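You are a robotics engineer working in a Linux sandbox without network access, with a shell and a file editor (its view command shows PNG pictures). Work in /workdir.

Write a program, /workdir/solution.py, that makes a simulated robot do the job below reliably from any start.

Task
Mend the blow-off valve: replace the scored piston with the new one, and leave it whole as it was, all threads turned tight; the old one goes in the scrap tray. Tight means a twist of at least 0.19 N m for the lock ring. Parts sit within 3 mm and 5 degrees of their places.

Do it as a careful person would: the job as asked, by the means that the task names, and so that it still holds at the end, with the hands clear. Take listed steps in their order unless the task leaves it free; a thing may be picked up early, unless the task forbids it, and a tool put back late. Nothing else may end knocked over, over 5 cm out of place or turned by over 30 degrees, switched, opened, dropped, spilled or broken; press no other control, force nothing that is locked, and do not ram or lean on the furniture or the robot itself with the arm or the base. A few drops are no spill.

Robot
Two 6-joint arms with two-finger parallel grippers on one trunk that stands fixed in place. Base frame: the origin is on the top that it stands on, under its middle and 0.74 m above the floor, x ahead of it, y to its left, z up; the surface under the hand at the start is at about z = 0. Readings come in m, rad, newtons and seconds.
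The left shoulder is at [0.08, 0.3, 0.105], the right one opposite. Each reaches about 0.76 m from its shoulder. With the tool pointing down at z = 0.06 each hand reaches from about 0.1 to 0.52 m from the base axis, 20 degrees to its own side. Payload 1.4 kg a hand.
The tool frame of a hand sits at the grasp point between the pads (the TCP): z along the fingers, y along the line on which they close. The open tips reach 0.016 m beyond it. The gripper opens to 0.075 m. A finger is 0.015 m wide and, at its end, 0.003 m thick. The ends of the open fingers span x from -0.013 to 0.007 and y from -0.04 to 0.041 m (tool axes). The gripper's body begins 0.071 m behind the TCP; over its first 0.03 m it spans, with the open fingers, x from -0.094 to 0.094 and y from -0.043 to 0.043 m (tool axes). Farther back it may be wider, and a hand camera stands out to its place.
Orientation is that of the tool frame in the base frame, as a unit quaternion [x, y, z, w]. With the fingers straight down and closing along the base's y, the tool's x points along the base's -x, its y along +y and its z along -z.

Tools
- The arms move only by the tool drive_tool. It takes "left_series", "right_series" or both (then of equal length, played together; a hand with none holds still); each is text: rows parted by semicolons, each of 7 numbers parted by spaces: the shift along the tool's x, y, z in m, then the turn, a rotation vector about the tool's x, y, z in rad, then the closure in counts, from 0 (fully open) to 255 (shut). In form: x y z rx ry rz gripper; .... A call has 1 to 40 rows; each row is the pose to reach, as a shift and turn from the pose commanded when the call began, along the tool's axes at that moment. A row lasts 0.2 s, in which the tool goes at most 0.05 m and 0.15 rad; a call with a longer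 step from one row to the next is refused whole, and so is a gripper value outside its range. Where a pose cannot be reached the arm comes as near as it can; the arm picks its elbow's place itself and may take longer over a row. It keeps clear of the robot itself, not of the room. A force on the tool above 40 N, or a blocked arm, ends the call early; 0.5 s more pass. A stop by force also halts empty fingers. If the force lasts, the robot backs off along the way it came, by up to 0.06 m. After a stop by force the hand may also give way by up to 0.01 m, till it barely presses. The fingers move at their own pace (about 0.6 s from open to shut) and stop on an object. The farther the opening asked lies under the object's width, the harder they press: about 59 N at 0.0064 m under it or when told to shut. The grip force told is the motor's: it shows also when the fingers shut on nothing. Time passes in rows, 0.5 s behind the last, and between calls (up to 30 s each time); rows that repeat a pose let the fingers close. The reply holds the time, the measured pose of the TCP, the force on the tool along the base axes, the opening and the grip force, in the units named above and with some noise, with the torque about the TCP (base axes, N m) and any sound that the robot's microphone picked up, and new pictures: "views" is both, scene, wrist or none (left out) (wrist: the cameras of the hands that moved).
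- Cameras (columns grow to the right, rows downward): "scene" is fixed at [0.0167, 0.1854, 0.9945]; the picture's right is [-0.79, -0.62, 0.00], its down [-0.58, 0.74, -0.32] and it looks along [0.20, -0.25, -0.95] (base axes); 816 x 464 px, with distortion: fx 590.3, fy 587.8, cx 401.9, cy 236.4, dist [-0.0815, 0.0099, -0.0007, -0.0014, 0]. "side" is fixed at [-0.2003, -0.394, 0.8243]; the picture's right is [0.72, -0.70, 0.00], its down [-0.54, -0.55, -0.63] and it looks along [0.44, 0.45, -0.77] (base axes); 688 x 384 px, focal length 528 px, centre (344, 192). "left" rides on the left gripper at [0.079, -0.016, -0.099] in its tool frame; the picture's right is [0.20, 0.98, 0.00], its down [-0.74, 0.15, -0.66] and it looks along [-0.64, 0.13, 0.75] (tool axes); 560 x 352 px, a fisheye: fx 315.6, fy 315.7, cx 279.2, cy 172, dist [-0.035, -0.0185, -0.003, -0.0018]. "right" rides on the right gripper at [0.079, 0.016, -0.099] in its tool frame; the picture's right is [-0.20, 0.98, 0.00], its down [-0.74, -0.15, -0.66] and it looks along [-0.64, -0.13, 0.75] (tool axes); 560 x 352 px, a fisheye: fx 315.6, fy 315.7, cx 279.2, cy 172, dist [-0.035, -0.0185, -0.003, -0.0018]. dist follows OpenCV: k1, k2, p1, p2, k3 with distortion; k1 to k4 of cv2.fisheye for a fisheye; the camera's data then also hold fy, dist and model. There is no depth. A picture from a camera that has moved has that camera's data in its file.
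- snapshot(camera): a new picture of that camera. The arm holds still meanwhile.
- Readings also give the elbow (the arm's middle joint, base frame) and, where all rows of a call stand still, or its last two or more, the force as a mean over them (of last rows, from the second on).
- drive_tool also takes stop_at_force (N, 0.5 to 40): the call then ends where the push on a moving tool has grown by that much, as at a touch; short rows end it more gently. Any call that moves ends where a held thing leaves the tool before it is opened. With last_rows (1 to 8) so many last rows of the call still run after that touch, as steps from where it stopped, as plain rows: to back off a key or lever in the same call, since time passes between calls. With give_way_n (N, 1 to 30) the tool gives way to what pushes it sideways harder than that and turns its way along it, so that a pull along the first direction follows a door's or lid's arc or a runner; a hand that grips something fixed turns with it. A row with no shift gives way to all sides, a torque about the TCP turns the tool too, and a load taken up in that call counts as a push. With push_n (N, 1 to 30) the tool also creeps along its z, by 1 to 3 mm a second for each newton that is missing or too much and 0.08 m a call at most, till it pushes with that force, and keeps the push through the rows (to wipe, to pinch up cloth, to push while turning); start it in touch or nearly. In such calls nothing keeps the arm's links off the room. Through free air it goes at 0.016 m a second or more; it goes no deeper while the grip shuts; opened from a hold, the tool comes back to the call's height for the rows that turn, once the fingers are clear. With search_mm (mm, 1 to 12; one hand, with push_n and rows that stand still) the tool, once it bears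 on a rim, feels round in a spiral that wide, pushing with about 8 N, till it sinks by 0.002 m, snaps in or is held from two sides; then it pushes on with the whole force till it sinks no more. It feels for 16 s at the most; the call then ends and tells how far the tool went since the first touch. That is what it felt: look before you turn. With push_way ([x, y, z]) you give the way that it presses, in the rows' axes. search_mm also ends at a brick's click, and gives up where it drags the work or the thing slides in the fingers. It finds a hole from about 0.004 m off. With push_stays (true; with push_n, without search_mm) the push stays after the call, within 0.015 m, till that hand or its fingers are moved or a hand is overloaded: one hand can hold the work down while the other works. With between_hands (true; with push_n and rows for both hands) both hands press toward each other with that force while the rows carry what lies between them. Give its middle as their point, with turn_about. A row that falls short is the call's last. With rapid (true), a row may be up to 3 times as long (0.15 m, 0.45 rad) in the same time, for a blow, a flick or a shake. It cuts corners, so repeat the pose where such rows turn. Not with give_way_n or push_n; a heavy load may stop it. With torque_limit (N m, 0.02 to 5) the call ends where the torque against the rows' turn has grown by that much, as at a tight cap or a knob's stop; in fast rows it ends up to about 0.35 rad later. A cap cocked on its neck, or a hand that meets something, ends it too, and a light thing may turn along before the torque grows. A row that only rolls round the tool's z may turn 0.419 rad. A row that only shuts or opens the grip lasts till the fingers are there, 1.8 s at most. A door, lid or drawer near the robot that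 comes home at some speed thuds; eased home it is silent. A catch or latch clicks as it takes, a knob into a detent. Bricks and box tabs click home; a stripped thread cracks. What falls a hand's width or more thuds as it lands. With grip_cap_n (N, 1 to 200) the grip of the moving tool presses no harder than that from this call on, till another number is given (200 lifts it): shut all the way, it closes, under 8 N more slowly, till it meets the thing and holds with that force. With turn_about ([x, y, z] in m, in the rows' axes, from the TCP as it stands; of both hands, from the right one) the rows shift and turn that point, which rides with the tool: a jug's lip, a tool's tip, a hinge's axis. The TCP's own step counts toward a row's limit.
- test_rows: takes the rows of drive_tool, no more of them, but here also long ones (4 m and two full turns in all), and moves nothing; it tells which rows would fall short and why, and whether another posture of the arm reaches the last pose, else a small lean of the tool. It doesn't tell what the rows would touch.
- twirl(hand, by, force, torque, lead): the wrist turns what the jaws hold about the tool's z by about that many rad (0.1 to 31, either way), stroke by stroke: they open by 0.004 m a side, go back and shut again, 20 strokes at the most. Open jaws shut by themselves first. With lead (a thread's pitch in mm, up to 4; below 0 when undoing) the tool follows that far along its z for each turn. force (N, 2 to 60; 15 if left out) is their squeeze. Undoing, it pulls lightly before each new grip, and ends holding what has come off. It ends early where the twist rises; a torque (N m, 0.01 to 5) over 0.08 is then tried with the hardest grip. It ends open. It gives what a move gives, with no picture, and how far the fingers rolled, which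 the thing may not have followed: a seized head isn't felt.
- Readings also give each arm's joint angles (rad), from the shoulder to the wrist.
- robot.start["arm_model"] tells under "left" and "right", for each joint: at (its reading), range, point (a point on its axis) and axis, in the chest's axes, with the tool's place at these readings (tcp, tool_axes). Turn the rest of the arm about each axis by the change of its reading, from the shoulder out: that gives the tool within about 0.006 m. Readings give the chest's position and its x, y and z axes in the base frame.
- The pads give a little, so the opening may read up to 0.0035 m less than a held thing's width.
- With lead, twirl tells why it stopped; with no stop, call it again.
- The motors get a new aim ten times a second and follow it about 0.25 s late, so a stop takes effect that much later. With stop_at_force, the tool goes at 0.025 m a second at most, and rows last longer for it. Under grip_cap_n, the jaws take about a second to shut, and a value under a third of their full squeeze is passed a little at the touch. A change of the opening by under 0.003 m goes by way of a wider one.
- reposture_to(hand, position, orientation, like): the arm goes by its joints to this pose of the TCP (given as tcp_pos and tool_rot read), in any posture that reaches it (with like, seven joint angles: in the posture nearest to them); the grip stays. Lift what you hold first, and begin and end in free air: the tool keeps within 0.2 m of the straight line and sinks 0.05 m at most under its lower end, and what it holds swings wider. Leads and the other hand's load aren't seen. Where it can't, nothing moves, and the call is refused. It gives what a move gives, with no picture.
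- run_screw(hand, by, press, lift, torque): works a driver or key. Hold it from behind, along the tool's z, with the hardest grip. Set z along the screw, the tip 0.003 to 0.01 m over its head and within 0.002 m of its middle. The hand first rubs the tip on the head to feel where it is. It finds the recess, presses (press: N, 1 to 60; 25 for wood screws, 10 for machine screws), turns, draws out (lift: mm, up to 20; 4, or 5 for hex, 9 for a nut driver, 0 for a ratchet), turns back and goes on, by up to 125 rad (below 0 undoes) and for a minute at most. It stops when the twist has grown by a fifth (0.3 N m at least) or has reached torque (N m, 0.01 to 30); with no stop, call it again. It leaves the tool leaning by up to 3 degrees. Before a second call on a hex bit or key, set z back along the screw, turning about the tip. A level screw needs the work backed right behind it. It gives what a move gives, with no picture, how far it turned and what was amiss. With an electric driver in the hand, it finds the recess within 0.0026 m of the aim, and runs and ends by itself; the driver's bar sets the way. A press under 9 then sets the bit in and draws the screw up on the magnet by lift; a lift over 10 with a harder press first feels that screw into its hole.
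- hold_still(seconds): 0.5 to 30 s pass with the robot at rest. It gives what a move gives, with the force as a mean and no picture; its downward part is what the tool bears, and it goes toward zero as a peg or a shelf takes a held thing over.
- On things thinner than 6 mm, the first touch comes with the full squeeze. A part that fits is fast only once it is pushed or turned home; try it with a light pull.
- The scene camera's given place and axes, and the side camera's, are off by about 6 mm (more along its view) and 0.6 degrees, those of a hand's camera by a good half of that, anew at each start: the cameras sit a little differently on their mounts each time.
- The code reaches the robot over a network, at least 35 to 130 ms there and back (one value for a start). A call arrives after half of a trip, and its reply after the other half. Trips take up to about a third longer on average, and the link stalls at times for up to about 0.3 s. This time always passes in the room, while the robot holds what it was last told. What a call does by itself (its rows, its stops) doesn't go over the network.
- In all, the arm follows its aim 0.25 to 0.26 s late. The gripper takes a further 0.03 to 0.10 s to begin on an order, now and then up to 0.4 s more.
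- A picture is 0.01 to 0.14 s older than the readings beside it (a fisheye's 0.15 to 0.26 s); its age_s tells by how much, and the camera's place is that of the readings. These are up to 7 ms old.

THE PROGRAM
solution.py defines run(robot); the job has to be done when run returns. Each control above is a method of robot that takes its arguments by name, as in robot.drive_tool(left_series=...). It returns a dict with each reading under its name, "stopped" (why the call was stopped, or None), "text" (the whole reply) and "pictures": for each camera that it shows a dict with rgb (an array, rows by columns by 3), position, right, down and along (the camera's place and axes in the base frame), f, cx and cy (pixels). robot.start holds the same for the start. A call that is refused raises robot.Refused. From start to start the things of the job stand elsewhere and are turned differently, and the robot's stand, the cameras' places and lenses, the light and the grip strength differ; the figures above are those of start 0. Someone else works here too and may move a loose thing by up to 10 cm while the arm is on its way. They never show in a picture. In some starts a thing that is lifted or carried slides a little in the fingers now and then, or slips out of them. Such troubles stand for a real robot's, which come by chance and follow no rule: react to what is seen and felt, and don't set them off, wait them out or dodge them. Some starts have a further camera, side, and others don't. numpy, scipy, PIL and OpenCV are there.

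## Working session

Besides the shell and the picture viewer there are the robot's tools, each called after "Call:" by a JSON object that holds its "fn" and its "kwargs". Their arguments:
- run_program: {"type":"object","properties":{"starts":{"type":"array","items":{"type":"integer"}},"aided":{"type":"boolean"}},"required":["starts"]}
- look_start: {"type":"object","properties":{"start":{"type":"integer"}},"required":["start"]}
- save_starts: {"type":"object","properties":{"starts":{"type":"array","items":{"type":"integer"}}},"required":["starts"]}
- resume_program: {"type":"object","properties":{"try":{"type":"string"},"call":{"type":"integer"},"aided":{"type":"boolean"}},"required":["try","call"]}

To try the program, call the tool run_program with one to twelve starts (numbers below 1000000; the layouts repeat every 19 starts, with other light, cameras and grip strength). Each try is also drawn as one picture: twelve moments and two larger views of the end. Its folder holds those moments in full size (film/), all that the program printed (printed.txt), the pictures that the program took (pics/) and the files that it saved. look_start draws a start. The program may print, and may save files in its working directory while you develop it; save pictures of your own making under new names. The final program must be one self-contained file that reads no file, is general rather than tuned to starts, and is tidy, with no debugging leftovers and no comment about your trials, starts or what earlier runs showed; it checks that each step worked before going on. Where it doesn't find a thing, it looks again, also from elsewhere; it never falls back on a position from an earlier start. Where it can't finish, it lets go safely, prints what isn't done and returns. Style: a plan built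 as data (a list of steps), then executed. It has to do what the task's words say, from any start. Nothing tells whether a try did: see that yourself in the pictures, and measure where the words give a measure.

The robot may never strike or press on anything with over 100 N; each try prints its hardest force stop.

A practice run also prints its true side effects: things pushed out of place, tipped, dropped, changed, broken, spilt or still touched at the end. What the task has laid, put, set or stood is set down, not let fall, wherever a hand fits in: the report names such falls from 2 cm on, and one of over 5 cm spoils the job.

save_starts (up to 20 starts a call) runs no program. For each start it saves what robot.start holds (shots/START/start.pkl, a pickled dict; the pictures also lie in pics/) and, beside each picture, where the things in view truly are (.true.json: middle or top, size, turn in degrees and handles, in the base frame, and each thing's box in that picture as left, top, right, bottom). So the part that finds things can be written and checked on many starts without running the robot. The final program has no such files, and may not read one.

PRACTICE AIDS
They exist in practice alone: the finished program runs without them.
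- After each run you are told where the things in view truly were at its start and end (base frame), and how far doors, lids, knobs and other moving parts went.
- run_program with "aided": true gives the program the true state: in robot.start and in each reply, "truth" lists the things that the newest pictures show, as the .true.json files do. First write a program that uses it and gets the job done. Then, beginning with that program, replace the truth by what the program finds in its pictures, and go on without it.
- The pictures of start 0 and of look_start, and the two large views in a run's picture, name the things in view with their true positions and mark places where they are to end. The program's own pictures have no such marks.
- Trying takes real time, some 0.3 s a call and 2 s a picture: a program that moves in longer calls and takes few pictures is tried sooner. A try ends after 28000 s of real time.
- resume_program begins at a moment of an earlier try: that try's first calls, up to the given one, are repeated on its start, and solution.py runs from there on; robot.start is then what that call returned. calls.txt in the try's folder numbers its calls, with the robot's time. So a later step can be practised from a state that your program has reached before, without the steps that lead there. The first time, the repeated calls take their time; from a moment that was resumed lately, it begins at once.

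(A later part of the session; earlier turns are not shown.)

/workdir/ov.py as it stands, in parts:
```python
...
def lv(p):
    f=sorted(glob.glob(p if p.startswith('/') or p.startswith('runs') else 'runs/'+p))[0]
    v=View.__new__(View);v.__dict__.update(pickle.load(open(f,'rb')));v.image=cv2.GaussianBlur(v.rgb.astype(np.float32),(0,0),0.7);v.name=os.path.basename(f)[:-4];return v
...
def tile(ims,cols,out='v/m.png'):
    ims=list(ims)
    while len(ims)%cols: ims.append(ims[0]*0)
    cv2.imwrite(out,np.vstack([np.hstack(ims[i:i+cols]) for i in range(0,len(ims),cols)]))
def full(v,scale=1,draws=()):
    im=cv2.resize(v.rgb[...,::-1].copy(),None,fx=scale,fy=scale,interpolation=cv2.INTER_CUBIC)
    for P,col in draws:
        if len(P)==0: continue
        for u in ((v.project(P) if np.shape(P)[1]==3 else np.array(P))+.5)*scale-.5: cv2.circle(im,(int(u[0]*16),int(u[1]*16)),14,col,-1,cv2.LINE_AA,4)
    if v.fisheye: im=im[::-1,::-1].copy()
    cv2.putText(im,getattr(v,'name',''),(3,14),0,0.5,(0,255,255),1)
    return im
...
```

```bash
cd /workdir; cat ov.py; for s in 2011 2015 2016 2020 2021; do echo "=== $s"; grep -n -E '^(DROP|!!|== )' runs/028_start$s/out.txt | cut -c1-170; done
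```

```text
"offline helpers on top of src"
import glob,pickle,os,sys
for f in sorted(glob.glob('/workdir/src/[a-z]_*.py')): exec(compile(open(f).read(),f,'exec'))
np.set_printoptions(precision=2,suppress=True,linewidth=200)
def lv(p):
    f=sorted(glob.glob(p if p.startswith('/') or p.startswith('runs') else 'runs/'+p))[0]
    v=View.__new__(View);v.__dict__.update(pickle.load(open(f,'rb')));v.image=cv2.GaussianBlur(v.rgb.astype(np.float32),(0,0),0.7);v.name=os.path.basename(f)[:-4];return v
def crop(v,centre=None,half=90,size=450,draws=(),gain=1.0,gamma=1.0):
    c=np.array([280,176.]) if centre is None else (v.project(centre) if len(centre)==3 else np.array(centre,float))
    s=size/2/half;sg=-1 if v.fisheye else 1
    M=np.array([[sg*s,0,size/2-sg*s*c[0]],[0,sg*s,size/2-sg*s*c[1]]])
    im=cv2.warpAffine(v.rgb[...,::-1].copy(),M,(size,size),flags=cv2.INTER_CUBIC)
    im=np.clip(255*(im/255.*gain)**gamma,0,255).astype(np.uint8)
    for P,col in draws:
        if len(P)==0: continue
        uv=(v.project(P) if np.shape(P)[1]==3 else np.array(P))@M[:,:2].T+M[:,2]
        for u in uv: cv2.circle(im,(int(u[0]*16),int(u[1]*16)),16,col,-1,cv2.LINE_AA,4)
    cv2.putText(im,getattr(v,'name',''),(3,14),0,0.5,(0,255,255),1)
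    return im
def tile(ims,cols,out='v/m.png'):
    ims=list(ims)
    while len(ims)%cols: ims.append(ims[0]*0)
    cv2.imwrite(out,np.vstack([np.hstack(ims[i:i+cols]) for i in range(0,len(ims),cols)]))
def full(v,scale=1,draws=()):
    im=cv2.resize(v.rgb[...,::-1].copy(),None,fx=scale,fy=scale,interpolation=cv2.INTER_CUBIC)
    for P,col in draws:
        if len(P)==0: continue
        for u in ((v.project(P) if np.shape(P)[1]==3 else np.array(P))+.5)*scale-.5: cv2.circle(im,(int(u[0]*16),int(u[1]*16)),14,col,-1,cv2.LINE_AA,4)
    if v.fisheye: im=im[::-1,::-1].copy()
    cv2.putText(im,getattr(v,'name',''),(3,14),0,0.5,(0,255,255),1)
    return im
import types
def state(p):
    sys.modules.setdefault('<run_path>',types.ModuleType('<run_path>')).__dict__.update(globals())
    return pickle.load(open(sorted(glob.glob('runs/'+p))[0],'rb'))
def dims(make,p0,obs,sig=1.5,blurs=(3,2,1.3,.9,.7,.7),spread=None,fixed=()):
    "make(p)->shape; obs=[(view,T,others,spread)]; fits p (mm) with each pose free within its spread"
    names=list(p0);p=np.array([p0[k] for k in names],float);pp=p.copy();Ts=[o[1] for o in obs];n=len(p)
    sg=np.array([1e-3 if k in fixed else sig for k in names])
    for blur in blurs:
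        N=n+6*len(obs);A=np.zeros((N,N));b=np.zeros(N);A[:n,:n]=np.diag(sg**-2);b[:n]=(pp-p)/sg**2;sups=[]
        for i,(v,T0,others,spr) in enumerate(obs):
            T=Ts[i];mk=lambda q:make(**dict(zip(names,q)))
            sh=mk(p);P,D=all_edges(v,sh,T);keep=v.shows(P)&in_sight(v,P,[(sh,T),*others]);P,D=P[keep],D[keep]
            uv,nm=edge_normals(v,P,D);off,cl=edge_candidates(v,uv,nm,np.ceil(2.5*blur))
            t,s=nearest_edges(off,cl,np.zeros(len(P)),blur);sups.append(s.mean())
            J=np.zeros((len(P),N));J[:,n+6*i:n+6*i+6]=edge_jacobian(v,P,uv,nm,T[:3,3])
            for k in range(n):
                q=p.copy();q[k]+=.01;J[:,k]=((v.project(all_edges(v,mk(q),T)[0][keep])-uv)*nm).sum(1)/.01
            W=J.T*s/(1.5*blur)**2;A+=W@J;b+=W@t
            pr=np.asarray(spr,float)**-2;sl=slice(n+6*i,n+6*i+6);A[sl,sl]+=np.diag(pr);b[sl]+=pr*gap(T0,T)
        x=np.linalg.solve(A,b);p=p+x[:n];Ts=[nudge(T,x[n+6*i:n+6*i+6]) for i,T in enumerate(Ts)]
    sd=np.sqrt(np.diag(np.linalg.inv(A)))[:n]
    print({k:'%.2f±%.2f'%(a,s) for k,a,s in zip(names,p,sd)},np.array(sups))
    return make(**dict(zip(names,p))),Ts
import json
def shot(n,cam='scene'):
    st=pickle.load(open(f'shots/{n}/start.pkl','rb'))
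    if cam not in st['pictures']: return None,None
    v=View(st['pictures'][cam]);v.name=f'{n}{cam}'
    t=json.load(open(glob.glob(f'shots/{n}/pics/*{cam}.true.json')[0]));return v,t
def job_of(run,n):
    sys.modules.setdefault('<run_path>',types.ModuleType('<run_path>')).__dict__.update(globals())
    class U(pickle.Unpickler):
        def persistent_load(s,k): return globals()[k]
    return U(open(f'runs/{run}/state_{n}.pkl','rb')).load()[0]
=== 2011
2:== 0 survey new piston real 0 cpu 0
22:== end real 21 cpu 3
24:== 1 lay_aside lock ring real 21 cpu 3
130:DROP lock ring from [-76.4  -3.  152.6]
133:!! lay_aside (lock ring): the fingers have shut on nothing
157:== end real 277 cpu 13
159:== 2 lay_aside dome real 277 cpu 13
202:== end real 332 cpu 15
204:== 3 lay_aside spring seat real 332 cpu 15
228:DROP spring seat from [-75.7 -31.1 152.2]
231:!! lay_aside (spring seat): the fingers have shut on nothing
266:== end real 367 cpu 17
268:== 4 lay_aside spring real 367 cpu 17
311:== end real 418 cpu 19
313:== 5 scrap scored piston real 418 cpu 19
343:DROP scored piston from [ -12.8 -117.2  150.6]
345:!! scrap (scored piston): the fingers have shut on nothing
412:!! scrap (scored piston): the scored piston is not where it should be
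682:== end real 764 cpu 47
684:== 6 put_on new piston real 764 cpu 47
725:!! put_on (new piston): stopped in row 7 (left hand): the held thing left the tool; the commanded pose is now the measured one
815:== end real 877 cpu 53
817:== 7 put_on spring real 877 cpu 53
857:DROP spring from [-122.   -30.   154.7]
860:!! put_on (spring): the fingers have shut on nothing
987:== end real 1019 cpu 60
989:== 8 put_on spring seat real 1019 cpu 60
1311:== end real 1266 cpu 74
1313:== 9 put_on dome real 1266 cpu 74
1352:DROP dome from [-94.9  31.1 152.6]
1354:!! put_on (dome): the fingers have shut on nothing
1523:== end real 1459 cpu 86
1525:== 10 screw_on lock ring real 1459 cpu 86
1546:!! screw_on (lock ring): the lock ring is not where it should be
1580:!! screw_on (lock ring): the lock ring is not where it should be
1628:!! screw_on (lock ring): the lock ring is not where it should be
1681:!! screw_on (lock ring): the lock ring is not where it should be
1743:!! screw_on (lock ring): the lock ring is not where it should be
1801:!! screw_on (lock ring): the lock ring is not where it should be
1802:!! FAILED screw_on lock ring 6 attempts failed
=== 2015
2:== 0 survey new piston real 0 cpu 1
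26:== end real 21 cpu 3
28:== 1 lay_aside lock ring real 21 cpu 3
150:== end real 297 cpu 11
152:== 2 lay_aside dome real 297 cpu 11
193:== end real 344 cpu 12
195:== 3 lay_aside spring seat real 344 cpu 12
243:== end real 388 cpu 15
245:== 4 lay_aside spring real 388 cpu 15
288:== end real 433 cpu 17
290:== 5 scrap scored piston real 433 cpu 17
318:DROP scored piston from [  2.3 -96.5 153.6]
321:!! scrap (scored piston): the fingers have shut on nothing
383:!! scrap (scored piston): the scored piston is not where it should be
450:!! scrap (scored piston): the scored piston is not where it should be
582:!! scrap (scored piston): the fingers have shut on nothing
820:!! scrap (scored piston): the scrap tray is not where it should be
840:!! scrap (scored piston): something is in the way of the scored piston
841:!! FAILED scrap scored piston 6 attempts failed
=== 2016
2:== 0 survey new piston real 0 cpu 1
18:== end real 20 cpu 3
20:== 1 lay_aside lock ring real 20 cpu 3
122:DROP lock ring from [ 105.6 -198.8  156. ]
125:!! lay_aside (lock ring): the fingers have shut on nothing
146:== end real 268 cpu 13
148:== 2 lay_aside dome real 268 cpu 13
174:DROP dome from [-66.8 -44.4 154.6]
177:!! lay_aside (dome): the fingers have shut on nothing
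189:== end real 320 cpu 17
191:== 3 lay_aside spring seat real 320 cpu 17
233:== end real 366 cpu 19
235:== 4 lay_aside spring real 366 cpu 19
264:DROP spring from [-73.3  36.5 155.8]
267:!! lay_aside (spring): the fingers have shut on nothing
291:== end real 415 cpu 22
293:== 5 scrap scored piston real 415 cpu 22
321:DROP scored piston from [ -10.5 -156.9  156.3]
324:!! scrap (scored piston): the fingers have shut on nothing
344:== end real 455 cpu 26
346:== 6 put_on new piston real 455 cpu 26
395:DROP new piston from [-10.8  64.  153.8]
397:!! put_on (new piston): the fingers have shut on nothing
533:== end real 640 cpu 35
535:== 7 put_on spring real 640 cpu 35
841:== end real 859 cpu 47
843:== 8 put_on spring seat real 859 cpu 47
879:DROP spring seat from [-79.8 -52.2 155.2]
882:!! put_on (spring seat): the fingers have shut on nothing
1063:== end real 995 cpu 58
1065:== 9 put_on dome real 995 cpu 58
1095:!! put_on (dome): the right hand cannot reach [ 0.8 -0.1  0.2]
1124:!! put_on (dome): the dome is not where it should be
1168:!! put_on (dome): the dome is not where it should be
1197:!! put_on (dome): the dome is not where it should be
1240:!! put_on (dome): the dome is not where it should be
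1284:!! put_on (dome): the dome is not where it should be
1285:!! FAILED put_on dome 6 attempts failed
=== 2020
2:== 0 survey new piston real 0 cpu 1
18:== end real 19 cpu 3
20:== 1 lay_aside lock ring real 19 cpu 3
136:== end real 277 cpu 9
138:== 2 lay_aside dome real 277 cpu 9
184:== end real 330 cpu 12
186:== 3 lay_aside spring seat real 330 cpu 12
242:== end real 382 cpu 15
244:== 4 lay_aside spring real 382 cpu 15
269:DROP spring from [-78.1  31.9 155.1]
272:!! lay_aside (spring): the fingers have shut on nothing
295:== end real 422 cpu 17
297:== 5 scrap scored piston real 422 cpu 17
336:DROP scored piston from [ -6.  -99.8 153.8]
339:!! scrap (scored piston): the fingers have shut on nothing
425:== end real 542 cpu 26
427:== 6 put_on new piston real 542 cpu 26
466:DROP new piston from [-43.4  75.3 150.5]
469:!! put_on (new piston): the fingers have shut on nothing
671:== end real 740 cpu 37
673:== 7 put_on spring real 740 cpu 37
892:== end real 892 cpu 46
894:== 8 put_on spring seat real 892 cpu 46
930:DROP spring seat from [ 86.  210.3 154.5]
933:!! put_on (spring seat): the fingers have shut on nothing
1235:!! put_on (spring seat): the right hand fell short
1538:!! put_on (spring seat): the right hand fell short
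1839:!! put_on (spring seat): the right hand fell short
2463:!! put_on (spring seat): something is in the way of the spring seat
2509:!! put_on (spring seat): something is in the way of the spring seat
2510:!! FAILED put_on spring seat 6 attempts failed
=== 2021
2:== 0 survey new piston real 0 cpu 0
21:== end real 17 cpu 2
23:== 1 lay_aside lock ring real 17 cpu 2
126:DROP lock ring from [-100.2   -3.8  154.4]
129:!! lay_aside (lock ring): the fingers have shut on nothing
150:== end real 271 cpu 12
152:== 2 lay_aside dome real 271 cpu 12
197:== end real 327 cpu 15
199:== 3 lay_aside spring seat real 327 cpu 15
239:== end real 369 cpu 17
241:== 4 lay_aside spring real 369 cpu 17
283:== end real 414 cpu 19
285:== 5 scrap scored piston real 414 cpu 19
311:DROP scored piston from [ -8.9 -98.4 154. ]
313:!! scrap (scored piston): the fingers have shut on nothing
379:!! scrap (scored piston): the scored piston is not where it should be
413:!! scrap (scored piston): the scored piston is not where it should be
473:!! scrap (scored piston): the scored piston is not where it should be
541:!! scrap (scored piston): the scored piston is not where it should be
605:!! scrap (scored piston): the scored piston is not where it should be
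606:!! FAILED scrap scored piston 6 attempts failed
```

```bash
cd /workdir; sed -n '930,2510p' runs/028_start2020/out.txt | grep -E '^(DROP|!!|--|   #|      found|      truth)|stance' | awk '!/stance/ || (n++%1==0)' | cut -c1-190 | grep -v 'stance' | head -150
```

```text
DROP spring seat from [ 86.  210.3 154.5]
   # 357 drive_tool TEXT ['heard: thud']
!! put_on (spring seat): the fingers have shut on nothing
-- recover spring seat
-- free_hand
-- locate spring seat
-- park
      found spring seat (array([293.3, 236.7,  -0.4]), 'tilt 90 way -145')
      truth spring seat [290 228  14] y-55 t90
-- pick_up spring seat left
-- park
      found spring seat (array([290.9, 238.1,  -1.3]), 'tilt 90 way -144')
      truth spring seat [290 228  14] y-55 t90
      found spring seat (array([290.9, 238.1,  -1.3]), 'tilt 90 way -144')
      truth spring seat [290 228  14] y-55 t90
      found spring seat (array([290.1, 237.8,  -0.6]), 'tilt 90 way -143')
      truth spring seat [290 228  14] y-55 t90
      found spring seat (array([289.6, 237.2,   0.3]), 'tilt 89 way -144')
      truth spring seat [290 228  14] y-55 t90
-- grip spring seat
      truth spring seat [291 227  14] y-54 t90
-- set_down
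      truth spring seat [ 94 103  52] y-137 t91
-- touch_down
-- release
      found spring seat (array([ 94.6, 109.8,   0.8]), 'tilt 89 way 134')
      truth spring seat [ 93 102  14] y-137 t90
      found spring seat (array([ 94.6, 109.8,   0.8]), 'tilt 89 way 134')
      truth spring seat [ 93 102  14] y-137 t90
-- pick_up spring seat right
-- park
      found spring seat (array([ 95.9, 116.6,   2.1]), 'tilt 90 way 133')
      truth spring seat [ 93 102  14] y-137 t90
      found spring seat (array([ 95.9, 116.6,   2.1]), 'tilt 90 way 133')
      truth spring seat [ 93 102  14] y-137 t90
      found spring seat (array([ 96. , 116.8,   4.3]), 'tilt 90 way 133')
      truth spring seat [ 93 102  14] y-137 t90
      found spring seat (array([ 96.3, 115.8,   5.9]), 'tilt 90 way 134')
      truth spring seat [ 93 102  14] y-137 t90
      found spring seat (array([ 96.3, 115.6,   6.2]), 'tilt 89 way 135')
      truth spring seat [ 93 102  14] y-137 t90
-- grip spring seat
      truth spring seat [ 93 102  14] y-136 t90
-- set_down
      truth spring seat [76 95 47] y-97 t90
-- touch_down
-- release
      found spring seat (array([ 80.9, 109.5,   4.5]), 'tilt 90 way 174')
      truth spring seat [77 96 14] y-97 t90
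      found spring seat (array([ 80.9, 109.5,   4.5]), 'tilt 90 way 174')
      truth spring seat [77 96 14] y-97 t90
-- pick_up spring seat right
      found spring seat (array([ 79.5, 110. ,   1.9]), 'tilt 90 way 173')
      truth spring seat [77 96 14] y-97 t90
      found spring seat (array([ 79.5, 110. ,   1.9]), 'tilt 90 way 173')
      truth spring seat [77 96 14] y-97 t90
   # 424 drive_tool TEXT ["right hand out of reach, approached as far as the arm can: row 5 (row 5: the arm would meet the robot's body; short by 0.007 m and 0.07 rad)"]
!! put_on (spring seat): the right hand fell short
-- recover spring seat
-- free_hand
-- locate spring seat
-- park
      found spring seat (array([ 77.2, 104.1,  -0.2]), 'tilt 91 way 174')
      truth spring seat [77 96 14] y-97 t90
-- pick_up spring seat left
-- park
      found spring seat (array([ 79.6, 102.2,   0.1]), 'tilt 90 way 174')
      truth spring seat [77 96 14] y-97 t90
      found spring seat (array([ 79.6, 102.2,   0.1]), 'tilt 90 way 174')
      truth spring seat [77 96 14] y-97 t90
      found spring seat (array([ 78.2, 102.9,   1.2]), 'tilt 89 way 174')
      truth spring seat [77 96 14] y-97 t90
      found spring seat (array([ 78.2, 103.2,   1.7]), 'tilt 89 way 174')
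      truth spring seat [77 96 14] y-97 t90
-- grip spring seat
      truth spring seat [77 96 14] y-97 t90
-- set_down
      truth spring seat [ 92 103  53] y-137 t92
-- touch_down
-- release
      found spring seat (array([ 95.9, 108.6,   0.5]), 'tilt 90 way 135')
      truth spring seat [ 94 102  14] y-136 t90
      found spring seat (array([ 95.9, 108.6,   0.5]), 'tilt 90 way 135')
      truth spring seat [ 94 102  14] y-136 t90
-- pick_up spring seat right
-- park
      found spring seat (array([ 96.7, 116.6,   1.7]), 'tilt 90 way 135')
      truth spring seat [ 94 102  14] y-136 t90
      found spring seat (array([ 96.7, 116.6,   1.7]), 'tilt 90 way 135')
      truth spring seat [ 94 102  14] y-136 t90
      found spring seat (array([ 96.7, 116.2,   3.8]), 'tilt 90 way 134')
      truth spring seat [ 94 102  14] y-136 t90
      found spring seat (array([ 96.9, 114.6,   5.4]), 'tilt 90 way 135')
      truth spring seat [ 94 102  14] y-136 t90
      found spring seat (array([ 97. , 115. ,   5.8]), 'tilt 90 way 134')
      truth spring seat [ 94 102  14] y-136 t90
-- grip spring seat
      truth spring seat [ 94 102  14] y-136 t90
-- set_down
      truth spring seat [76 97 47] y-97 t90
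-- touch_down
-- release
      found spring seat (array([ 80.6, 109.1,   4.6]), 'tilt 90 way 173')
      truth spring seat [76 96 14] y-97 t90
      found spring seat (array([ 80.6, 109.1,   4.6]), 'tilt 90 way 173')
      truth spring seat [76 96 14] y-97 t90
-- pick_up spring seat right
      found spring seat (array([ 79.6, 109.4,   4.1]), 'tilt 90 way 174')
      truth spring seat [76 96 14] y-97 t90
      found spring seat (array([ 79.6, 109.4,   4.1]), 'tilt 90 way 174')
      truth spring seat [76 96 14] y-97 t90
   # 493 drive_tool TEXT ["right hand out of reach, approached as far as the arm can: row 5 (row 5: the arm would meet the robot's body; short by 0.006 m and 0.07 rad)"]
!! put_on (spring seat): the right hand fell short
-- recover spring seat
-- free_hand
-- locate spring seat
-- park
      found spring seat (array([ 76.8, 103.8,  -0.2]), 'tilt 90 way 172')
      truth spring seat [76 96 14] y-97 t90
-- pick_up spring seat left
-- park
      found spring seat (array([ 79.1, 101.6,   0.2]), 'tilt 90 way 173')
      truth spring seat [76 96 14] y-97 t90
      found spring seat (array([ 79.1, 101.6,   0.2]), 'tilt 90 way 173')
      truth spring seat [76 96 14] y-97 t90
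      found spring seat (array([ 78.1, 102.4,   1.1]), 'tilt 90 way 174')
      truth spring seat [76 96 14] y-97 t90
      found spring seat (array([ 77.8, 102.8,   1.5]), 'tilt 89 way 173')
      truth spring seat [76 96 14] y-97 t90
-- grip spring seat
      truth spring seat [76 95 14] y-97 t90
-- set_down
      truth spring seat [ 93 103  52] y-136 t92
-- touch_down
-- release
      found spring seat (array([ 95.1, 108.4,   0.7]), 'tilt 90 way 134')
      truth spring seat [ 93 102  14] y-136 t90
      found spring seat (array([ 95.1, 108.4,   0.7]), 'tilt 90 way 134')
      truth spring seat [ 93 102  14] y-136 t90
-- pick_up spring seat right
-- park
      found spring seat (array([ 95.9, 116.3,   1.7]), 'tilt 90 way 134')
      truth spring seat [ 93 102  14] y-136 t90
      found spring seat (array([ 95.9, 116.3,   1.7]), 'tilt 90 way 134')
      truth spring seat [ 93 102  14] y-136 t90
      found spring seat (array([ 96.4, 116.2,   3.5]), 'tilt 90 way 134')
      truth spring seat [ 93 102  14] y-136 t90
      found spring seat (array([ 96.5, 114.5,   6.1]), 'tilt 89 way 135')
      truth spring seat [ 93 102  14] y-136 t90
      found spring seat (array([ 96.5, 114.9,   5.6]), 'tilt 90 way 134')
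```

```bash
cd /workdir; sed -n '933,1235p' runs/028_start2020/out.txt | cut -c1-190 | awk '/stance/{n++; if(n<8) print; next} {n=0; print}' | grep -v -E 'fit |colour|try ' | head -130; cat runs/028_start2020/printed.txt | tail -5; ls runs/028_start2020
```

```text
!! put_on (spring seat): the fingers have shut on nothing
-- recover spring seat
-- free_hand
#359 1 t590 l [ 76.6 191.5 154.7] tilt [-0.1 -0.2] roll 1 F [1.2, 0.0, 1.5] Tz 0.01 w 35.0 0.0
-- locate spring seat
-- park
#360 25 t596 l [-71.5 485.6 154.6] tilt [ 0.2 -0.3] roll 0 F [0.8, 0.8, -0.1] Tz 0.08 w 35.0 0.0
      found spring seat (array([293.3, 236.7,  -0.4]), 'tilt 90 way -145')
      truth spring seat [290 228  14] y-55 t90
      stance l [218.1  37.6  85. ] r 306 score 1.00 roll -0.0 lean 0.00
      stance l [293.3 236.7  -0.4] r 242 score 0.75 roll 1.2 lean 0.00
      stance r [218.1  37.6  85. ] r 373 score 1.00 roll 0.0 lean 0.00
      stance r [293.3 236.7  -0.4] r 585 score -1.00 roll 0.0 lean 0.00
      stance l [293.3 236.7  -0.4] r 242 score 0.24 roll 0.9 lean 0.78
      stance r [293.3 236.7  -0.4] r 585 score 0.25 roll -0.5 lean 0.78
      stance l [293.3 236.7  -0.4] r 242 score 0.64 roll 0.9 lean 0.00
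-- pick_up spring seat left
-- park
      stance l [293.3 236.7  -0.4] r 242 score 0.64 roll 0.9 lean 0.00
#362 24 t603 l [ 63.2 189.5 110.2] tilt [-0.1  0. ] roll 53 F [-0.7, 0.8, -0.6] Tz -0.01 w 35.0 0.0
#363 1 t604 l [ 63.3 189.7 110.2] tilt [-0.1  0. ] roll 53 F [-0.1, -0.5, -0.3] Tz 0.0 w 49.0 0.0
      found spring seat (array([290.9, 238.1,  -1.3]), 'tilt 90 way -144')
      truth spring seat [290 228  14] y-55 t90
      found spring seat (array([290.9, 238.1,  -1.3]), 'tilt 90 way -144')
      truth spring seat [290 228  14] y-55 t90
#365 2 t605 l [ 63.3 189.7 110.2] tilt [-0.1  0. ] roll 53 F [-0.9, 0.1, -0.7] Tz 0.01 w 49.0 0.0
#366 11 t608 l [ 72.4 201.3  50.7] tilt [-0.2 -0. ] roll 50 F [-0.3, -0.5, 0.8] Tz 0.03 w 49.0 0.0
      found spring seat (array([290.1, 237.8,  -0.6]), 'tilt 90 way -143')
      truth spring seat [290 228  14] y-55 t90
#368 8 t611 l [ 72.2 199.8  19.9] tilt [-0.  0.] roll 52 F [-0.2, -0.1, -0.1] Tz 0.05 w 49.0 0.1
      found spring seat (array([289.6, 237.2,   0.3]), 'tilt 89 way -144')
      truth spring seat [290 228  14] y-55 t90
-- grip spring seat
#370 1 {'grip_cap_n': 35} t612 l [ 72.1 199.1  19.9] tilt [-0.  0.] roll 52 F [-1.1, 0.4, -0.6] Tz 0.05 w 26.5 30.5
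      truth spring seat [291 227  14] y-54 t90
      hold [-8.6  0.   6.7] lean -88.8
#372 4 t614 l [ 72.  199.5  42.6] tilt [-0.4  0.1] roll 52 F [0.2, -0.9, -2.2] Tz 0.02 w 26.5 30.3 part [ 78.8 204.7  35.8]
      stance l [ 80. 110.   0.] r 191 score 0.94 roll 0.6 lean 0.00
      stance l [ 80. 110.   0.] r 191 score 0.28 roll 1.2 lean 0.02
      stance l [95. 95.  0.] r 208 score 0.69 roll 0.9 lean 0.00
      stance l [ 95. 110.   0.] r 193 score 0.91 roll 0.9 lean 0.00
      stance l [ 95. 110.   0.] r 193 score 0.79 roll 0.6 lean 0.02
-- set_down
      stance l [ 95. 110.   0.] r 193 score 0.79 roll 0.6 lean 0.02
#386 26 t621 l [-121.8   72.1   59.9] tilt [ 1.1 -0.6] roll 34 F [0.4, -1.0, 0.6] Tz -0.02 w 26.5 29.9 part [-115.6   66.    53.4]
      truth spring seat [ 94 103  52] y-137 t91
      hold [-9.4  0.2  8.1] lean -88.1
#388 6 t623 l [-123.9   72.9   29.1] tilt [ 1.2 -1.3] roll 34 F [-0.2, 0.1, 0.4] Tz -0.03 w 26.5 30.3 part [-117.    66.2   21.4]
-- touch_down
#389 8 t625 l [-123.7   72.5   21.6] tilt [ 1.2 -1.6] roll 35 F [-3.0, 1.5, 2.2] Tz 0.09 w 26.5 30.3 part [-116.7   65.8   13.9]
#390 2 t626 l [-124.1   72.6   21.7] tilt [ 1.2 -1.6] roll 35 F [0.2, -2.1, 2.1] Tz -0.01 w 26.5 30.8 part [-117.1   65.9   14. ]
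-- release
#391 1 t627 l [-124.1   72.6   21.7] tilt [ 1.2 -1.6] roll 35 F [0.9, -1.5, 1.3] Tz -0.01 w 48.5 0.0
#392 10 t630 l [-135.   85.  108.] tilt [0.  0.4] roll 37 F [0.5, -0.1, -1.7] Tz 0.01 w 48.5 0.1
      found spring seat (array([ 94.6, 109.8,   0.8]), 'tilt 89 way 134')
      truth spring seat [ 93 102  14] y-137 t90
      found spring seat (array([ 94.6, 109.8,   0.8]), 'tilt 89 way 134')
      truth spring seat [ 93 102  14] y-137 t90
      stance l [ 94.6 109.8   0.8] r 193 score -1.00 roll 0.6 lean 0.78
      stance r [ 94.6 109.8   0.8] r 411 score -1.09 roll 0.9 lean -0.72
      stance l [ 94.6 109.8   0.8] r 193 score 0.74 roll 0.6 lean 0.00
      stance r [ 94.6 109.8   0.8] r 411 score 0.84 roll 0.9 lean 0.00
-- pick_up spring seat right
-- park
#396 35 t639 l [-71.3 485.9 154.4] tilt [ 0.2 -0.3] roll -0 F [0.7, 2.2, 2.1] Tz 0.01 w 48.5 0.0
      stance r [ 94.6 109.8   0.8] r 411 score 0.84 roll 0.9 lean 0.00
#397 40 t647 r [ 99.6 -88.2 155.1] tilt [2.1 2.3] roll 37 F [6.8, 5.4, 4.9] Tz -0.08 w 35.0 0.1
#398 21 t652 r [-113.    61.7  110.3] tilt [ 0. -0.] roll 51 F [0.4, 8.8, 2.1] Tz 0.03 w 35.0 0.0
#399 1 t654 r [-113.3   61.6  110. ] tilt [ 0.1 -0.2] roll 51 F [-1.3, 0.1, 0.2] Tz -0.01 w 49.0 0.0
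      found spring seat (array([ 95.9, 116.6,   2.1]), 'tilt 90 way 133')
      truth spring seat [ 93 102  14] y-137 t90
      found spring seat (array([ 95.9, 116.6,   2.1]), 'tilt 90 way 133')
      truth spring seat [ 93 102  14] y-137 t90
#401 2 t656 r [-113.3   61.6  110. ] tilt [ 0.1 -0.2] roll 51 F [-0.9, -0.5, 0.3] Tz 0.01 w 49.0 0.1
#402 10 t658 r [-121.7   78.3   55. ] tilt [-0.  -0.2] roll 48 F [0.1, 3.7, 0.2] Tz -0.04 w 49.0 0.1
      found spring seat (array([ 96. , 116.8,   4.3]), 'tilt 90 way 133')
      truth spring seat [ 93 102  14] y-137 t90
#404 8 t661 r [-122.1   78.8   23.1] tilt [-0.2 -0.1] roll 48 F [-0.9, 2.1, 0.6] Tz 0.01 w 49.0 0.0
      found spring seat (array([ 96.3, 115.8,   5.9]), 'tilt 90 way 134')
      truth spring seat [ 93 102  14] y-137 t90
#406 6 t663 r [-122.    78.5   26.7] tilt [0.1 0.2] roll 49 F [-0.7, -1.6, 0.3] Tz 0.0 w 49.0 0.1
      found spring seat (array([ 96.3, 115.6,   6.2]), 'tilt 89 way 135')
      truth spring seat [ 93 102  14] y-137 t90
-- grip spring seat
#408 1 {'grip_cap_n': 35} t664 r [-122.2   78.9   27.1] tilt [0.2 0.4] roll 49 F [-0.5, 1.9, -0.2] Tz -0.01 w 26.5 31.1
      truth spring seat [ 93 102  14] y-136 t90
      hold [9.8 0.  7.2] lean 90.1
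#410 4 t666 r [-122.    79.9   48. ] tilt [ 0.1 -0.1] roll 49 F [-0.4, 1.9, -1.3] Tz -0.01 w 26.5 30.4 part [-115.2   72.8   40.8]
      stance r [110.  35.   0.] r 339 score 0.61 roll 0.0 lean 0.00
      stance r [110. -25.   0.] r 280 score 0.39 roll 0.0 lean 0.00
      stance r [110.  20.   0.] r 324 score 0.36 roll -0.3 lean 0.00
      stance r [110.   5.   0.] r 309 score 0.25 roll 0.0 lean 0.00
      stance r [110. -10.   0.] r 294 score 0.26 roll 0.0 lean 0.00
      stance r [110. -40.   0.] r 265 score 0.48 roll -0.9 lean 0.00
      stance r [110.  50.   0.] r 354 score 0.69 roll 0.6 lean 0.00
-- set_down
      stance r [ 80. 110.   0.] r 411 score 0.50 roll 1.5 lean 0.00
#411 19 t677 r [-138.9   72.    59.9] tilt [-0.  -0.1] roll 86 F [-0.5, 1.4, 0.2] Tz 0.04 w 26.5 30.4 part [-129.2   70.8   52.7]
      truth spring seat [76 95 47] y-97 t90
      hold [9.8 0.  7.2] lean 90.1
#413 6 t679 r [-139.2   73.2   30.6] tilt [-0.1  0.5] roll 86 F [0.2, 0.4, 0.3] Tz 0.0 w 26.5 30.6 part [-129.5   72.1   23.4]
-- touch_down
#414 7 t681 r [-139.2   73.4   26.7] tilt [-0.1  0.5] roll 86 F [0.2, -3.6, 1.7] Tz 0.0 w 26.5 30.3 part [-129.5   72.3   19.5]
#415 6 t683 r [-139.4   73.6   26.3] tilt [0.3 0.6] roll 86 F [-0.7, -3.1, 4.7] Tz -0.04 w 26.5 30.6 part [-129.7   72.5   19.2]
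#416 2 t684 r [-138.3   72.8   28. ] tilt [0.3 0.5] roll 86 F [-0.6, -3.3, 0.0] Tz -0.02 w 26.5 30.3 part [-128.5   71.7   20.9]
-- release
#417 1 t685 r [-138.7   72.8   27.8] tilt [0.1 0.5] roll 86 F [0.0, -2.7, 0.9] Tz 0.02 w 48.5 0.1
#418 10 t688 r [-122.6   71.9  107.5] tilt [0.2 0.1] roll 88 F [0.2, 0.2, -1.5] Tz -0.01 w 48.5 0.1
      found spring seat (array([ 80.9, 109.5,   4.5]), 'tilt 90 way 174')
      truth spring seat [77 96 14] y-97 t90
      found spring seat (array([ 80.9, 109.5,   4.5]), 'tilt 90 way 174')
      truth spring seat [77 96 14] y-97 t90
      stance l [ 80.9 109.5   4.5] r 191 score -0.58 roll -1.8 lean -0.72
      stance r [ 80.9 109.5   4.5] r 410 score 0.44 roll 1.5 lean -0.72
-- pick_up spring seat right
      stance r [ 80.9 109.5   4.5] r 410 score 0.44 roll 1.5 lean -0.72
#420 10 t691 r [-122.    71.   115.6] tilt [0.2 0.1] roll 89 F [-0.6, 1.7, 0.8] Tz -0.02 w 48.5 0.1
#421 1 t692 r [-122.    70.9  115.6] tilt [0.2 0.1] roll 89 F [-0.8, 2.4, 1.1] Tz -0.05 w 48.5 0.0
      found spring seat (array([ 79.5, 110. ,   1.9]), 'tilt 90 way 173')
      truth spring seat [77 96 14] y-97 t90
      found spring seat (array([ 79.5, 110. ,   1.9]), 'tilt 90 way 173')
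      truth spring seat [77 96 14] y-97 t90
#423 2 t694 r [-122.3   70.9  115.6] tilt [0.2 0.1] roll 89 F [-0.3, 0.6, 0.1] Tz 0.01 w 48.5 0.0
   # 424 drive_tool TEXT ["right hand out of reach, approached as far as the arm can: row 5 (row 5: the arm would meet the robot's body; short by 0.007 m and 0.07 rad)"]
!! put_on (spring seat): the right hand fell short
put_on (spring seat): the right hand fell short
put_on (spring seat): the right hand fell short
put_on (spring seat): something is in the way of the spring seat
put_on (spring seat): something is in the way of the spring seat
FAILED put_on spring seat 6 attempts failed
calls.txt
film
film.png
log.pkl
out.txt
pics
printed.txt
solution.py
state_0.pkl
state_100.pkl
state_118.pkl
state_133.pkl
state_182.pkl
state_273.pkl
state_344.pkl
state_6.pkl
state_82.pkl
views
```

```bash
cd /workdir; f(){ sed -n "$2p" runs/028_start$1/out.txt | cut -c1-190 | awk '/stance/{n++; if(n<5) print; next} {n=0; print}' | grep -v -E 'colour|try '; }; f 2016 174,189; echo ...; f 2016 1065,1125; echo; f 2011 130,157; echo ...; f 2011 1525,1582
```

```text
DROP dome from [-66.8 -44.4 154.6]
   # 93 drive_tool TEXT ['heard: thud']
#93 2 t207 r [-82.6 -54.9 155.1] tilt [0.2 0.3] roll -31 F [0.3, 0.1, 0.5] Tz 0.04 w 42.2 0.0 part [-81.4 -54.2 120.8]
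!! lay_aside (dome): the fingers have shut on nothing
-- recover dome
-- free_hand
#95 1 t210 r [-83.2 -55.2 154.2] tilt [0.1 0.2] roll -31 F [0.2, 1.3, 1.2] Tz 0.02 w 35.0 0.1
-- locate dome
-- park
#96 32 t217 r [ -61.6 -507.7  154.3] tilt [0.3 0.1] roll 0 F [-0.5, -1.1, 0.7] Tz 0.02 w 35.0 0.0
      found dome None
      truth valve dome [-33 -76  20] y-47 t96
      found dome (array([564.6, 533.9,  -0.1]), 'tilt 1 way 67')
      truth valve dome [-33 -76  20] y-47 t96
kept 98 
== end real 320 cpu 17
...
== 9 put_on dome real 995 cpu 58
      stance l [209.3 -17.2  56. ] r 351 score 1.00 roll -0.0 lean 0.00
      stance l [564.6 533.9  -0.1] r 556 score -1.00 roll 0.0 lean 0.00
      stance r [209.3 -17.2  56. ] r 320 score 1.00 roll 0.0 lean 0.00
      stance r [564.6 533.9  -0.1] r 975 score -1.00 roll 0.0 lean 0.00
-- pick_up dome left
-- park
#396 40 t726 r [  41.3 -444.3  155.8] tilt [0.1 0.1] roll 0 F [1.9, -0.9, 1.5] Tz -0.04 w 48.6 0.0
#397 11 t729 r [ -62.1 -506.9  155.4] tilt [0.2 0.2] roll 0 F [-0.1, 0.5, -0.4] Tz 0.05 w 48.6 0.1
      stance l [564.6 533.9  -0.1] r 556 score 0.70 roll -0.0 lean 0.55
#398 26 t736 l [280.5 516.7 112.8] tilt [13.   5.8] roll -0 F [12.6, 4.0, 3.5] Tz 0.1 w 45.4 0.0
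#399 1 t737 l [280.9 515.8 109.7] tilt [12.6  5.6] roll -0 F [2.7, 0.9, 1.0] Tz 0.0 w 58.6 0.1
      fit dome 0.19 [ 0.2  0.8  1.4 -0.1 -0.4  0.2] at [564.8 534.7   1.3]
      fit dome 0.26 [25.7  2.7  0.9 -0.3 -0.1 -0. ] at [590.3 536.6   0.8]
      found dome (array([600.6, 513.7,  -0.1]), 'tilt 96 way -64')
      truth valve dome [-33 -76  20] y-47 t96
      found dome (array([600.6, 513.7,  -0.1]), 'tilt 96 way -64')
      truth valve dome [-33 -76  20] y-47 t96
      stance l [600.6 513.7  -0.1] r 581 score -1.15 roll -1.5 lean -0.72
      stance r [600.6 513.7  -0.1] r 977 score -1.20 roll 1.0 lean 0.78
      stance l [600.6 513.7  -0.1] r 581 score -1.15 roll -1.5 lean 0.00
      stance r [600.6 513.7  -0.1] r 977 score -1.10 roll 1.0 lean 0.00
-- pick_up dome right
-- park
#401 25 t744 l [-62.9 539.7 152.7] tilt [-0.3 -0.4] roll -0 F [-0.1, -2.0, -1.8] Tz 0.0 w 58.6 0.1
      stance r [600.6 513.7  -0.1] r 977 score -1.10 roll 1.0 lean 0.00
!! put_on (dome): the right hand cannot reach [ 0.8 -0.1  0.2]
-- recover dome
-- free_hand
-- locate dome
-- park
#402 8 t749 r [ -61.8 -505.8  155. ] tilt [-0.1  0.3] roll -0 F [-3.7, 6.2, -4.9] Tz 0.01 w 48.6 0.1
      found dome None
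      truth valve dome [-33 -76  20] y-47 t96
      found dome (array([565. , 534.8,   0. ]), 'tilt 0 way 53')
      truth valve dome [-33 -76  20] y-47 t96
      stance l [209.3 -17.2  56. ] r 351 score 1.00 roll -0.0 lean 0.00
      stance l [565.  534.8   0. ] r 557 score -1.00 roll 0.0 lean 0.00
      stance r [209.3 -17.2  56. ] r 320 score 1.00 roll 0.0 lean 0.00
      stance r [565.  534.8   0. ] r 976 score -1.00 roll 0.0 lean 0.00
-- pick_up dome left
-- park
      stance l [565.  534.8   0. ] r 557 score 0.70 roll -0.0 lean 0.55
#405 26 t760 l [282.8 518.1 109. ] tilt [12.8  6.3] roll 0 F [-7.9, -4.1, -4.1] Tz -0.02 w 58.6 0.0
#406 1 t761 l [282.7 518.3 109.4] tilt [12.9  6.3] roll 0 F [-1.8, -1.1, -1.3] Tz -0.03 w 58.6 0.1
      fit dome 0.20 [-0.3  1.6  0.9  0.1 -0.2 -0. ] at [564.7 536.4   0.9]
      fit dome 0.24 [25.5  2.3  1.1 -0.5 -0.2 -0.5] at [590.5 537.    1.2]
      found dome None
      truth valve dome [-33 -76  20] y-47 t96
      found dome None
      truth valve dome [-33 -76  20] y-47 t96
!! put_on (dome): the dome is not where it should be
-- recover dome

DROP lock ring from [-76.4  -3.  152.6]
   # 82 drive_tool TEXT ['heard: thud']
#82 2 t170 r [-96.3  -2.1 153.2] tilt [0.3 0.4] roll 31 F [-2.3, -3.0, -2.6] Tz 0.06 w 63.0 0.1 part [-95.9  -0.3 133.5]
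!! lay_aside (lock ring): the fingers have shut on nothing
-- recover lock ring
-- free_hand
#84 1 t174 r [-96.6  -2.8 153.8] tilt [0.5 0.4] roll 31 F [0.1, -1.2, 1.4] Tz 0.03 w 34.9 0.0
-- locate lock ring
-- park
#85 29 t180 r [-160.4 -452.8  154.3] tilt [0.1 0.1] roll 0 F [0.7, -0.9, 0.1] Tz 0.04 w 34.9 0.1
      found lock ring (array([ 81.4, 541.3,  -0.8]), 'tilt 92 way 17')
      truth lock ring [241 -39  29] y-92 t90
kept 86 
== end real 277 cpu 13
...
== 10 screw_on lock ring real 1459 cpu 86
      stance l [306.3 -71.3  52. ] r 446 score 0.85 roll -1.5 lean 0.00
      stance l [ 81.4 541.3  -0.8] r 242 score 1.00 roll 0.0 lean 0.00
      stance r [306.3 -71.3  52. ] r 336 score 1.00 roll 0.0 lean 0.00
      stance r [ 81.4 541.3  -0.8] r 842 score -1.00 roll 0.0 lean 0.00
-- pick_up lock ring left
-- park
#567 40 t1033 r [-160.7 -451.4  155.7] tilt [0.2 0.4] roll 0 F [0.2, 0.2, -0.1] Tz 0.01 w 57.9 0.0
#568 1 t1034 r [-160.9 -451.4  155.8] tilt [0.1 0.3] roll 0 F [-0.1, 0.2, -0.5] Tz -0.02 w 57.9 0.0
      stance l [ 81.4 541.3  -0.8] r 242 score 0.88 roll -1.2 lean -0.72
#569 17 t1038 l [-240.1  608.6  110.3] tilt [-0.1 -0.1] roll -71 F [0.9, 3.2, 2.8] Tz 0.09 w 57.9 0.1
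#570 1 t1039 l [-240.5  608.6  110.3] tilt [-0.  -0.1] roll -71 F [0.5, -0.4, -0.7] Tz -0.01 w 74.9 0.0
      fit lock ring 0.10 [ -3.    0.4   0.   -0.    0.1 -17.8] at [ 69.3 538.9  27.9]
      fit lock ring 0.10 [ 15.8   0.1   0.5   0.    0.1 -18.5] at [ 88.1 538.6  28.4]
      found lock ring None
      truth lock ring [249 -33  16] y-62 t166
      found lock ring None
      truth lock ring [249 -33  16] y-62 t166
!! screw_on (lock ring): the lock ring is not where it should be
-- recover lock ring
-- free_hand
-- locate lock ring
-- park
#572 17 t1043 l [-159.9  594.8  155.1] tilt [ 0.1 -0. ] roll -0 F [1.6, 1.6, 1.6] Tz 0.03 w 74.9 0.0
      found lock ring (array([ 86.3, 542.2,   0.1]), 'tilt 90 way -160')
      truth lock ring [249 -33  16] y-62 t166
      stance l [306.3 -71.3  52. ] r 446 score 0.85 roll -1.5 lean 0.00
      stance l [ 86.3 542.2   0.1] r 244 score 1.00 roll 0.0 lean 0.00
      stance r [306.3 -71.3  52. ] r 336 score 1.00 roll 0.0 lean 0.00
      stance r [ 86.3 542.2   0.1] r 843 score -1.00 roll 0.0 lean 0.00
-- pick_up lock ring left
-- park
      stance l [ 86.3 542.2   0.1] r 244 score 0.80 roll 2.0 lean -0.72
#574 38 t1055 l [-206.7  618.2  110.4] tilt [-0.1  0.1] roll 120 F [-0.2, -0.3, -0.3] Tz -0.01 w 74.9 0.0
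#575 1 t1055 l [-206.6  618.2  110.3] tilt [-0.1  0.1] roll 120 F [0.3, 0.2, 0.0] Tz -0.03 w 74.9 0.0
      fit lock ring 0.00 [ 2.9  0.4 -0.   0.  -0.   0.9] at [ 98.1 545.9  28.8]
      fit lock ring 0.10 [  3.7  10.    0.    0.   -0.1 -10.5] at [ 98.8 555.4  28.9]
      found lock ring None
      truth lock ring [249 -33  16] y-62 t166
      found lock ring None
      truth lock ring [249 -33  16] y-62 t166
!! screw_on (lock ring): the lock ring is not where it should be
-- recover lock ring
-- free_hand
```

```bash
cd /workdir; cat q8.py; echo ----; cat q9.py; echo ----; cat sm.py; ls runs/028_start2011/views | sed -n '20,34p'; ls runs/028_start2021/views | tail -45 | tr '\n' ' '; nproc
```

```text
from ov import *
import time
from multiprocessing import Pool
N={'lock ring':RING,'valve dome':DOME,'spring seat':SEAT,'piston spring':SPRING,'new piston':NEW_PISTON,'scored piston':OLD_PISTON}
def one(f):
    cv2.setNumThreads(1)
    v=lv(f);out=[]
    for name,part in N.items():
        t=v.truth.get(name)
        if t is None or t['centre'][2]>0.035 or part.name not in v.loose: continue
        G=v.loose[part.name]
        q=carry(inv(v.T@inv(v.mount)),part.foot(G))
        if abs(q[1])>0.015 or abs(q[0])>0.07 or q[2]<0.09 or q[2]>0.135: continue
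        others=[(p.shape,v.loose[p.name]) for p in N.values() if p is not part and p.name in v.loose]
        G=pose(part.foot(G))
        t0=time.process_time();T=find_again(v,part,G,others,1.0);dt=time.process_time()-t0
        sup=fit_resting(v,part,G,others)[1]
        out.append('%s %s %s true tilt %d yaw %d sup %.2f found %s  %.1fs'%('  ' if T is not None and abs(tilt_of(T)/DEG-t['tilt'])<20 and sup>0.66 else '!!',f[5:],name,t['tilt'],t['yaw'],sup,None if T is None else (round(tilt_of(T)/DEG),round(top_way(T)/DEG),(carry(T,part.height/2*UP)-t['centre'])*1e3),dt))
    return out
if __name__=='__main__':
    fs=sorted(glob.glob('runs/01[689]_*/views/*_[lr]_.pkl'))
    with Pool(2) as p: R=sum(p.map(one,fs,4),[])
    print(len(R));print('\n'.join(r for r in R if r[0]!=' ' or '019' in r));print(max(float(r.split()[-1][:-1]) for r in R))
----
from ov import *
src=open('src/d_hand.py').read()
import textwrap,re
a=src.index('    def hull');b=src.index('    # ---- camera')
def mk(r):
    d={};exec(textwrap.dedent(src[a:b]).replace('0.07 * outward','%g * outward'%r),globals(),d);return d['hull']
H=[mk(0),mk(0.07)]
Hand.reaches=lambda s,T:True
for run in sorted(glob.glob('runs/01[68]_*')):
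    run=run[5:];sts=sorted(int(s.split('_')[-1][:-4]) for s in glob.glob(f'runs/{run}/state_*.pkl'))
    j=job_of(run,sts[5]);b=j.bench;out=[]
    for h in j.hands: h.chain.low[2]=BENT_ELBOW
    for h_ in H:
        Hand.hull=h_
        r=[j.stance_at(j.main,p,T) for p,T in b.loose.items()]+[j.stance_at_valve(j.main,OLD_PISTON)]
        hand,score=j.best_hand(OLD_PISTON,b.tray[:3,3],['tray'])
        out.append(np.array([s.score for s in r]+[score]))
    print(run,out[0],'' if abs(out[0]-out[1]).max()<0.01 else out[1])

from t1 import load
for run,st_,ns in ('019_start31',336,(293,294,295)),('020_start31',711,(666,668,670)):
    st,L=load(run);j=job_of(run,st_);h=j.hands[0]
    for n,name,kw,r,p in L:
        if n in ns:
            j.link.state.update(r);print(run,n,j.bench.clearance(h.hull([h.T],0.05)[-32:],[DOME]))
----
"smoke test of the planner: where would the parts be laid, against where they were laid"
from cov import *
for lay,job in states(1).items():
    b=job.bench;job.hand=job.main;out=[]
    for part in RING,DOME,SEAT,SPRING:
        job.held=part;b.stack.remove(part)
        T=b.on_valve(part);st=job.stance_at_valve(job.hand,part)
        job.hold=inv(gripping(part,T,st.yaw))@T;job.hold=pose(job.hold[:3,3]*[1,0,1],turn([0,job.lean+np.float64(0.01),0])@UPRIGHT)
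        job.link.state[job.hand.name+'_width']=part.width
        p=job.free_spot([job.hand]);s=job.stance_down(p);b.loose[part]=pose(p)
        out.append('%s %.2f v%.2f'%(p[:2],s.score,st.score))
    job.held=None
    h,s=job.best_hand(OLD_PISTON,b.tray[:3,3]+TRAY_FLOOR*UP,['tray']);h2,s2=job.best_hand(NEW_PISTON,NEW_PISTON.foot(b.loose[NEW_PISTON]))
    print(lay,job.main.name[0],*out,'| old',h.name[0],'%.2f'%s,'new',h2.name[0],'%.2f'%s2,flush=True)
0090_r_.pkl
0092_r_.pkl
0094_r_dome.pkl
0096_r_dome.pkl
0098_r_dome.pkl
0105_r_.pkl
0108_r_.pkl
0110_r_.pkl
0112_r_springseat.pkl
0114_r_springseat.pkl
0120_scene.pkl
0124_r_.pkl
0126_r_.pkl
0128_r_spring.pkl
0130_r_spring.pkl
0101_l_.pkl 0104_l_.pkl 0106_l_.pkl 0108_l_springseat.pkl 0110_l_springseat.pkl 0112_l_springseat.pkl 0118_l_.pkl 0121_l_.pkl 0123_l_.pkl 0125_l_.pkl 0127_l_spring.pkl 0129_l_spring.pkl 0131_l_spring.pkl 0137_l_.pkl 0140_l_.pkl 0142_l_.pkl 0144_l_scoredpiston.pkl 0146_l_scoredpiston.pkl 0153_scene.pkl 0154_side.pkl 0155_scene.pkl 0161_r_.pkl 0163_r_.pkl 0165_r_.pkl 0167_r_.pkl 0171_r_.pkl 0174_scene.pkl 0178_r_.pkl 0181_scene.pkl 0182_side.pkl 0183_scene.pkl 0185_l_.pkl 0190_r_.pkl 0194_l_.pkl 0196_scene.pkl 0197_side.pkl 0198_scene.pkl 0200_l_.pkl 0203_l_.pkl 0205_scene.pkl 0206_side.pkl 0207_scene.pkl 0209_l_.pkl 0211_l_.pkl 0216_r_.pkl 2
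```

```bash
cd /workdir; python3 -c "
from ov import *
vs=[lv('028_start2011/views/0086*'),lv('028_start2021/views/0153*'),lv('028_start2016/views/0097*'),lv('028_start2016/views/0098*')]
ims=[]
for v in vs:
    im=full(v);im=cv2.resize(im,(816,464));ims.append(im)
tile(ims,2)
"; sed -n '311,480p' runs/028_start2021/out.txt | cut -c1-170 | grep -v -E 'stance|try |^#'
```

```text
DROP scored piston from [ -8.9 -98.4 154. ]
!! scrap (scored piston): the fingers have shut on nothing
-- recover scored piston
-- free_hand
-- locate scored piston
-- park
      found scored piston None
      truth scored piston [366  45  16] y-51 t90
      found scored piston None
      truth scored piston [366  45  16] y-51 t90
      found scored piston (array([ 52.9, -23. ,   0.4]), 'tilt 1 way 131')
      truth scored piston [366  45  16] y-51 t90
-- pick_up scored piston right
-- park
-- train
mount True [ 73.4  18.2 -94.1]
      fit valve 0.84 [-10.7  18.6   2.6   0.    0.9   4.1] at 
      fit valve 0.80 [ 0.9 -0.8 -2.3 -0.1 -0.3 -0.2] at 
      fit valve 0.83 [-0.7  2.3  3.3  0.3  0.2 -0.1] at 
      fit valve 0.83 [ 1.5 -1.1 -1.   0.  -0.2  0.1] at 
      fit scored piston 0.23 [-1.2  2.1 -0.7  0.5  0.5 -0.5] at [ 51.7 -20.9  -0.3]
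      fit scored piston 0.28 [-0.6 14.1 -1.1  0.2  0.4  0. ] at [52.4 -9.  -0.7]
      colour scored piston 0.81 0.50
      found scored piston None
      truth scored piston [366  45  16] y-51 t90
      found scored piston None
      truth scored piston [366  45  16] y-51 t90
!! scrap (scored piston): the scored piston is not where it should be
-- recover scored piston
-- free_hand
-- locate scored piston
-- park
      found scored piston (array([ 52.2, -22.7,   0.4]), 'tilt 1 way 151')
      truth scored piston [366  45  16] y-51 t90
-- pick_up scored piston right
-- park
      fit scored piston 0.22 [ 1.8  0.4 -1.1  0.   0.4 -0.1] at [ 54.1 -22.2  -0.7]
      fit scored piston 0.27 [ 3.  12.5  0.5  0.   0.3  0.1] at [ 55.2 -10.2   0.9]
      colour scored piston 0.80 0.49
      found scored piston None
      truth scored piston [366  45  16] y-51 t90
      found scored piston None
      truth scored piston [366  45  16] y-51 t90
!! scrap (scored piston): the scored piston is not where it should be
-- recover scored piston
-- free_hand
-- locate scored piston
-- park
      found scored piston None
      truth scored piston [366  45  16] y-51 t90
      found scored piston None
      truth scored piston [366  45  16] y-51 t90
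      found scored piston None
      truth scored piston [366  45  16] y-51 t90
-- park
      found scored piston (array([346.8, 180.7,  -0.1]), 'tilt 90 way -92')
      truth scored piston [366  45  16] y-51 t90
-- pick_up scored piston right
-- park
      fit scored piston 0.21 [ 2.7  0.4 -0.4 -0.2  0.  -2.2] at [349.9 196.   15.3]
      fit scored piston 0.29 [-11.1 -10.1  -1.7   0.2   0.    6.4] at [336.2 185.5  14. ]
      colour scored piston 0.63 0.49
      found scored piston None
      truth scored piston [366  45  16] y-51 t90
      found scored piston None
      truth scored piston [366  45  16] y-51 t90
!! scrap (scored piston): the scored piston is not where it should be
-- recover scored piston
-- free_hand
-- locate scored piston
-- park
```

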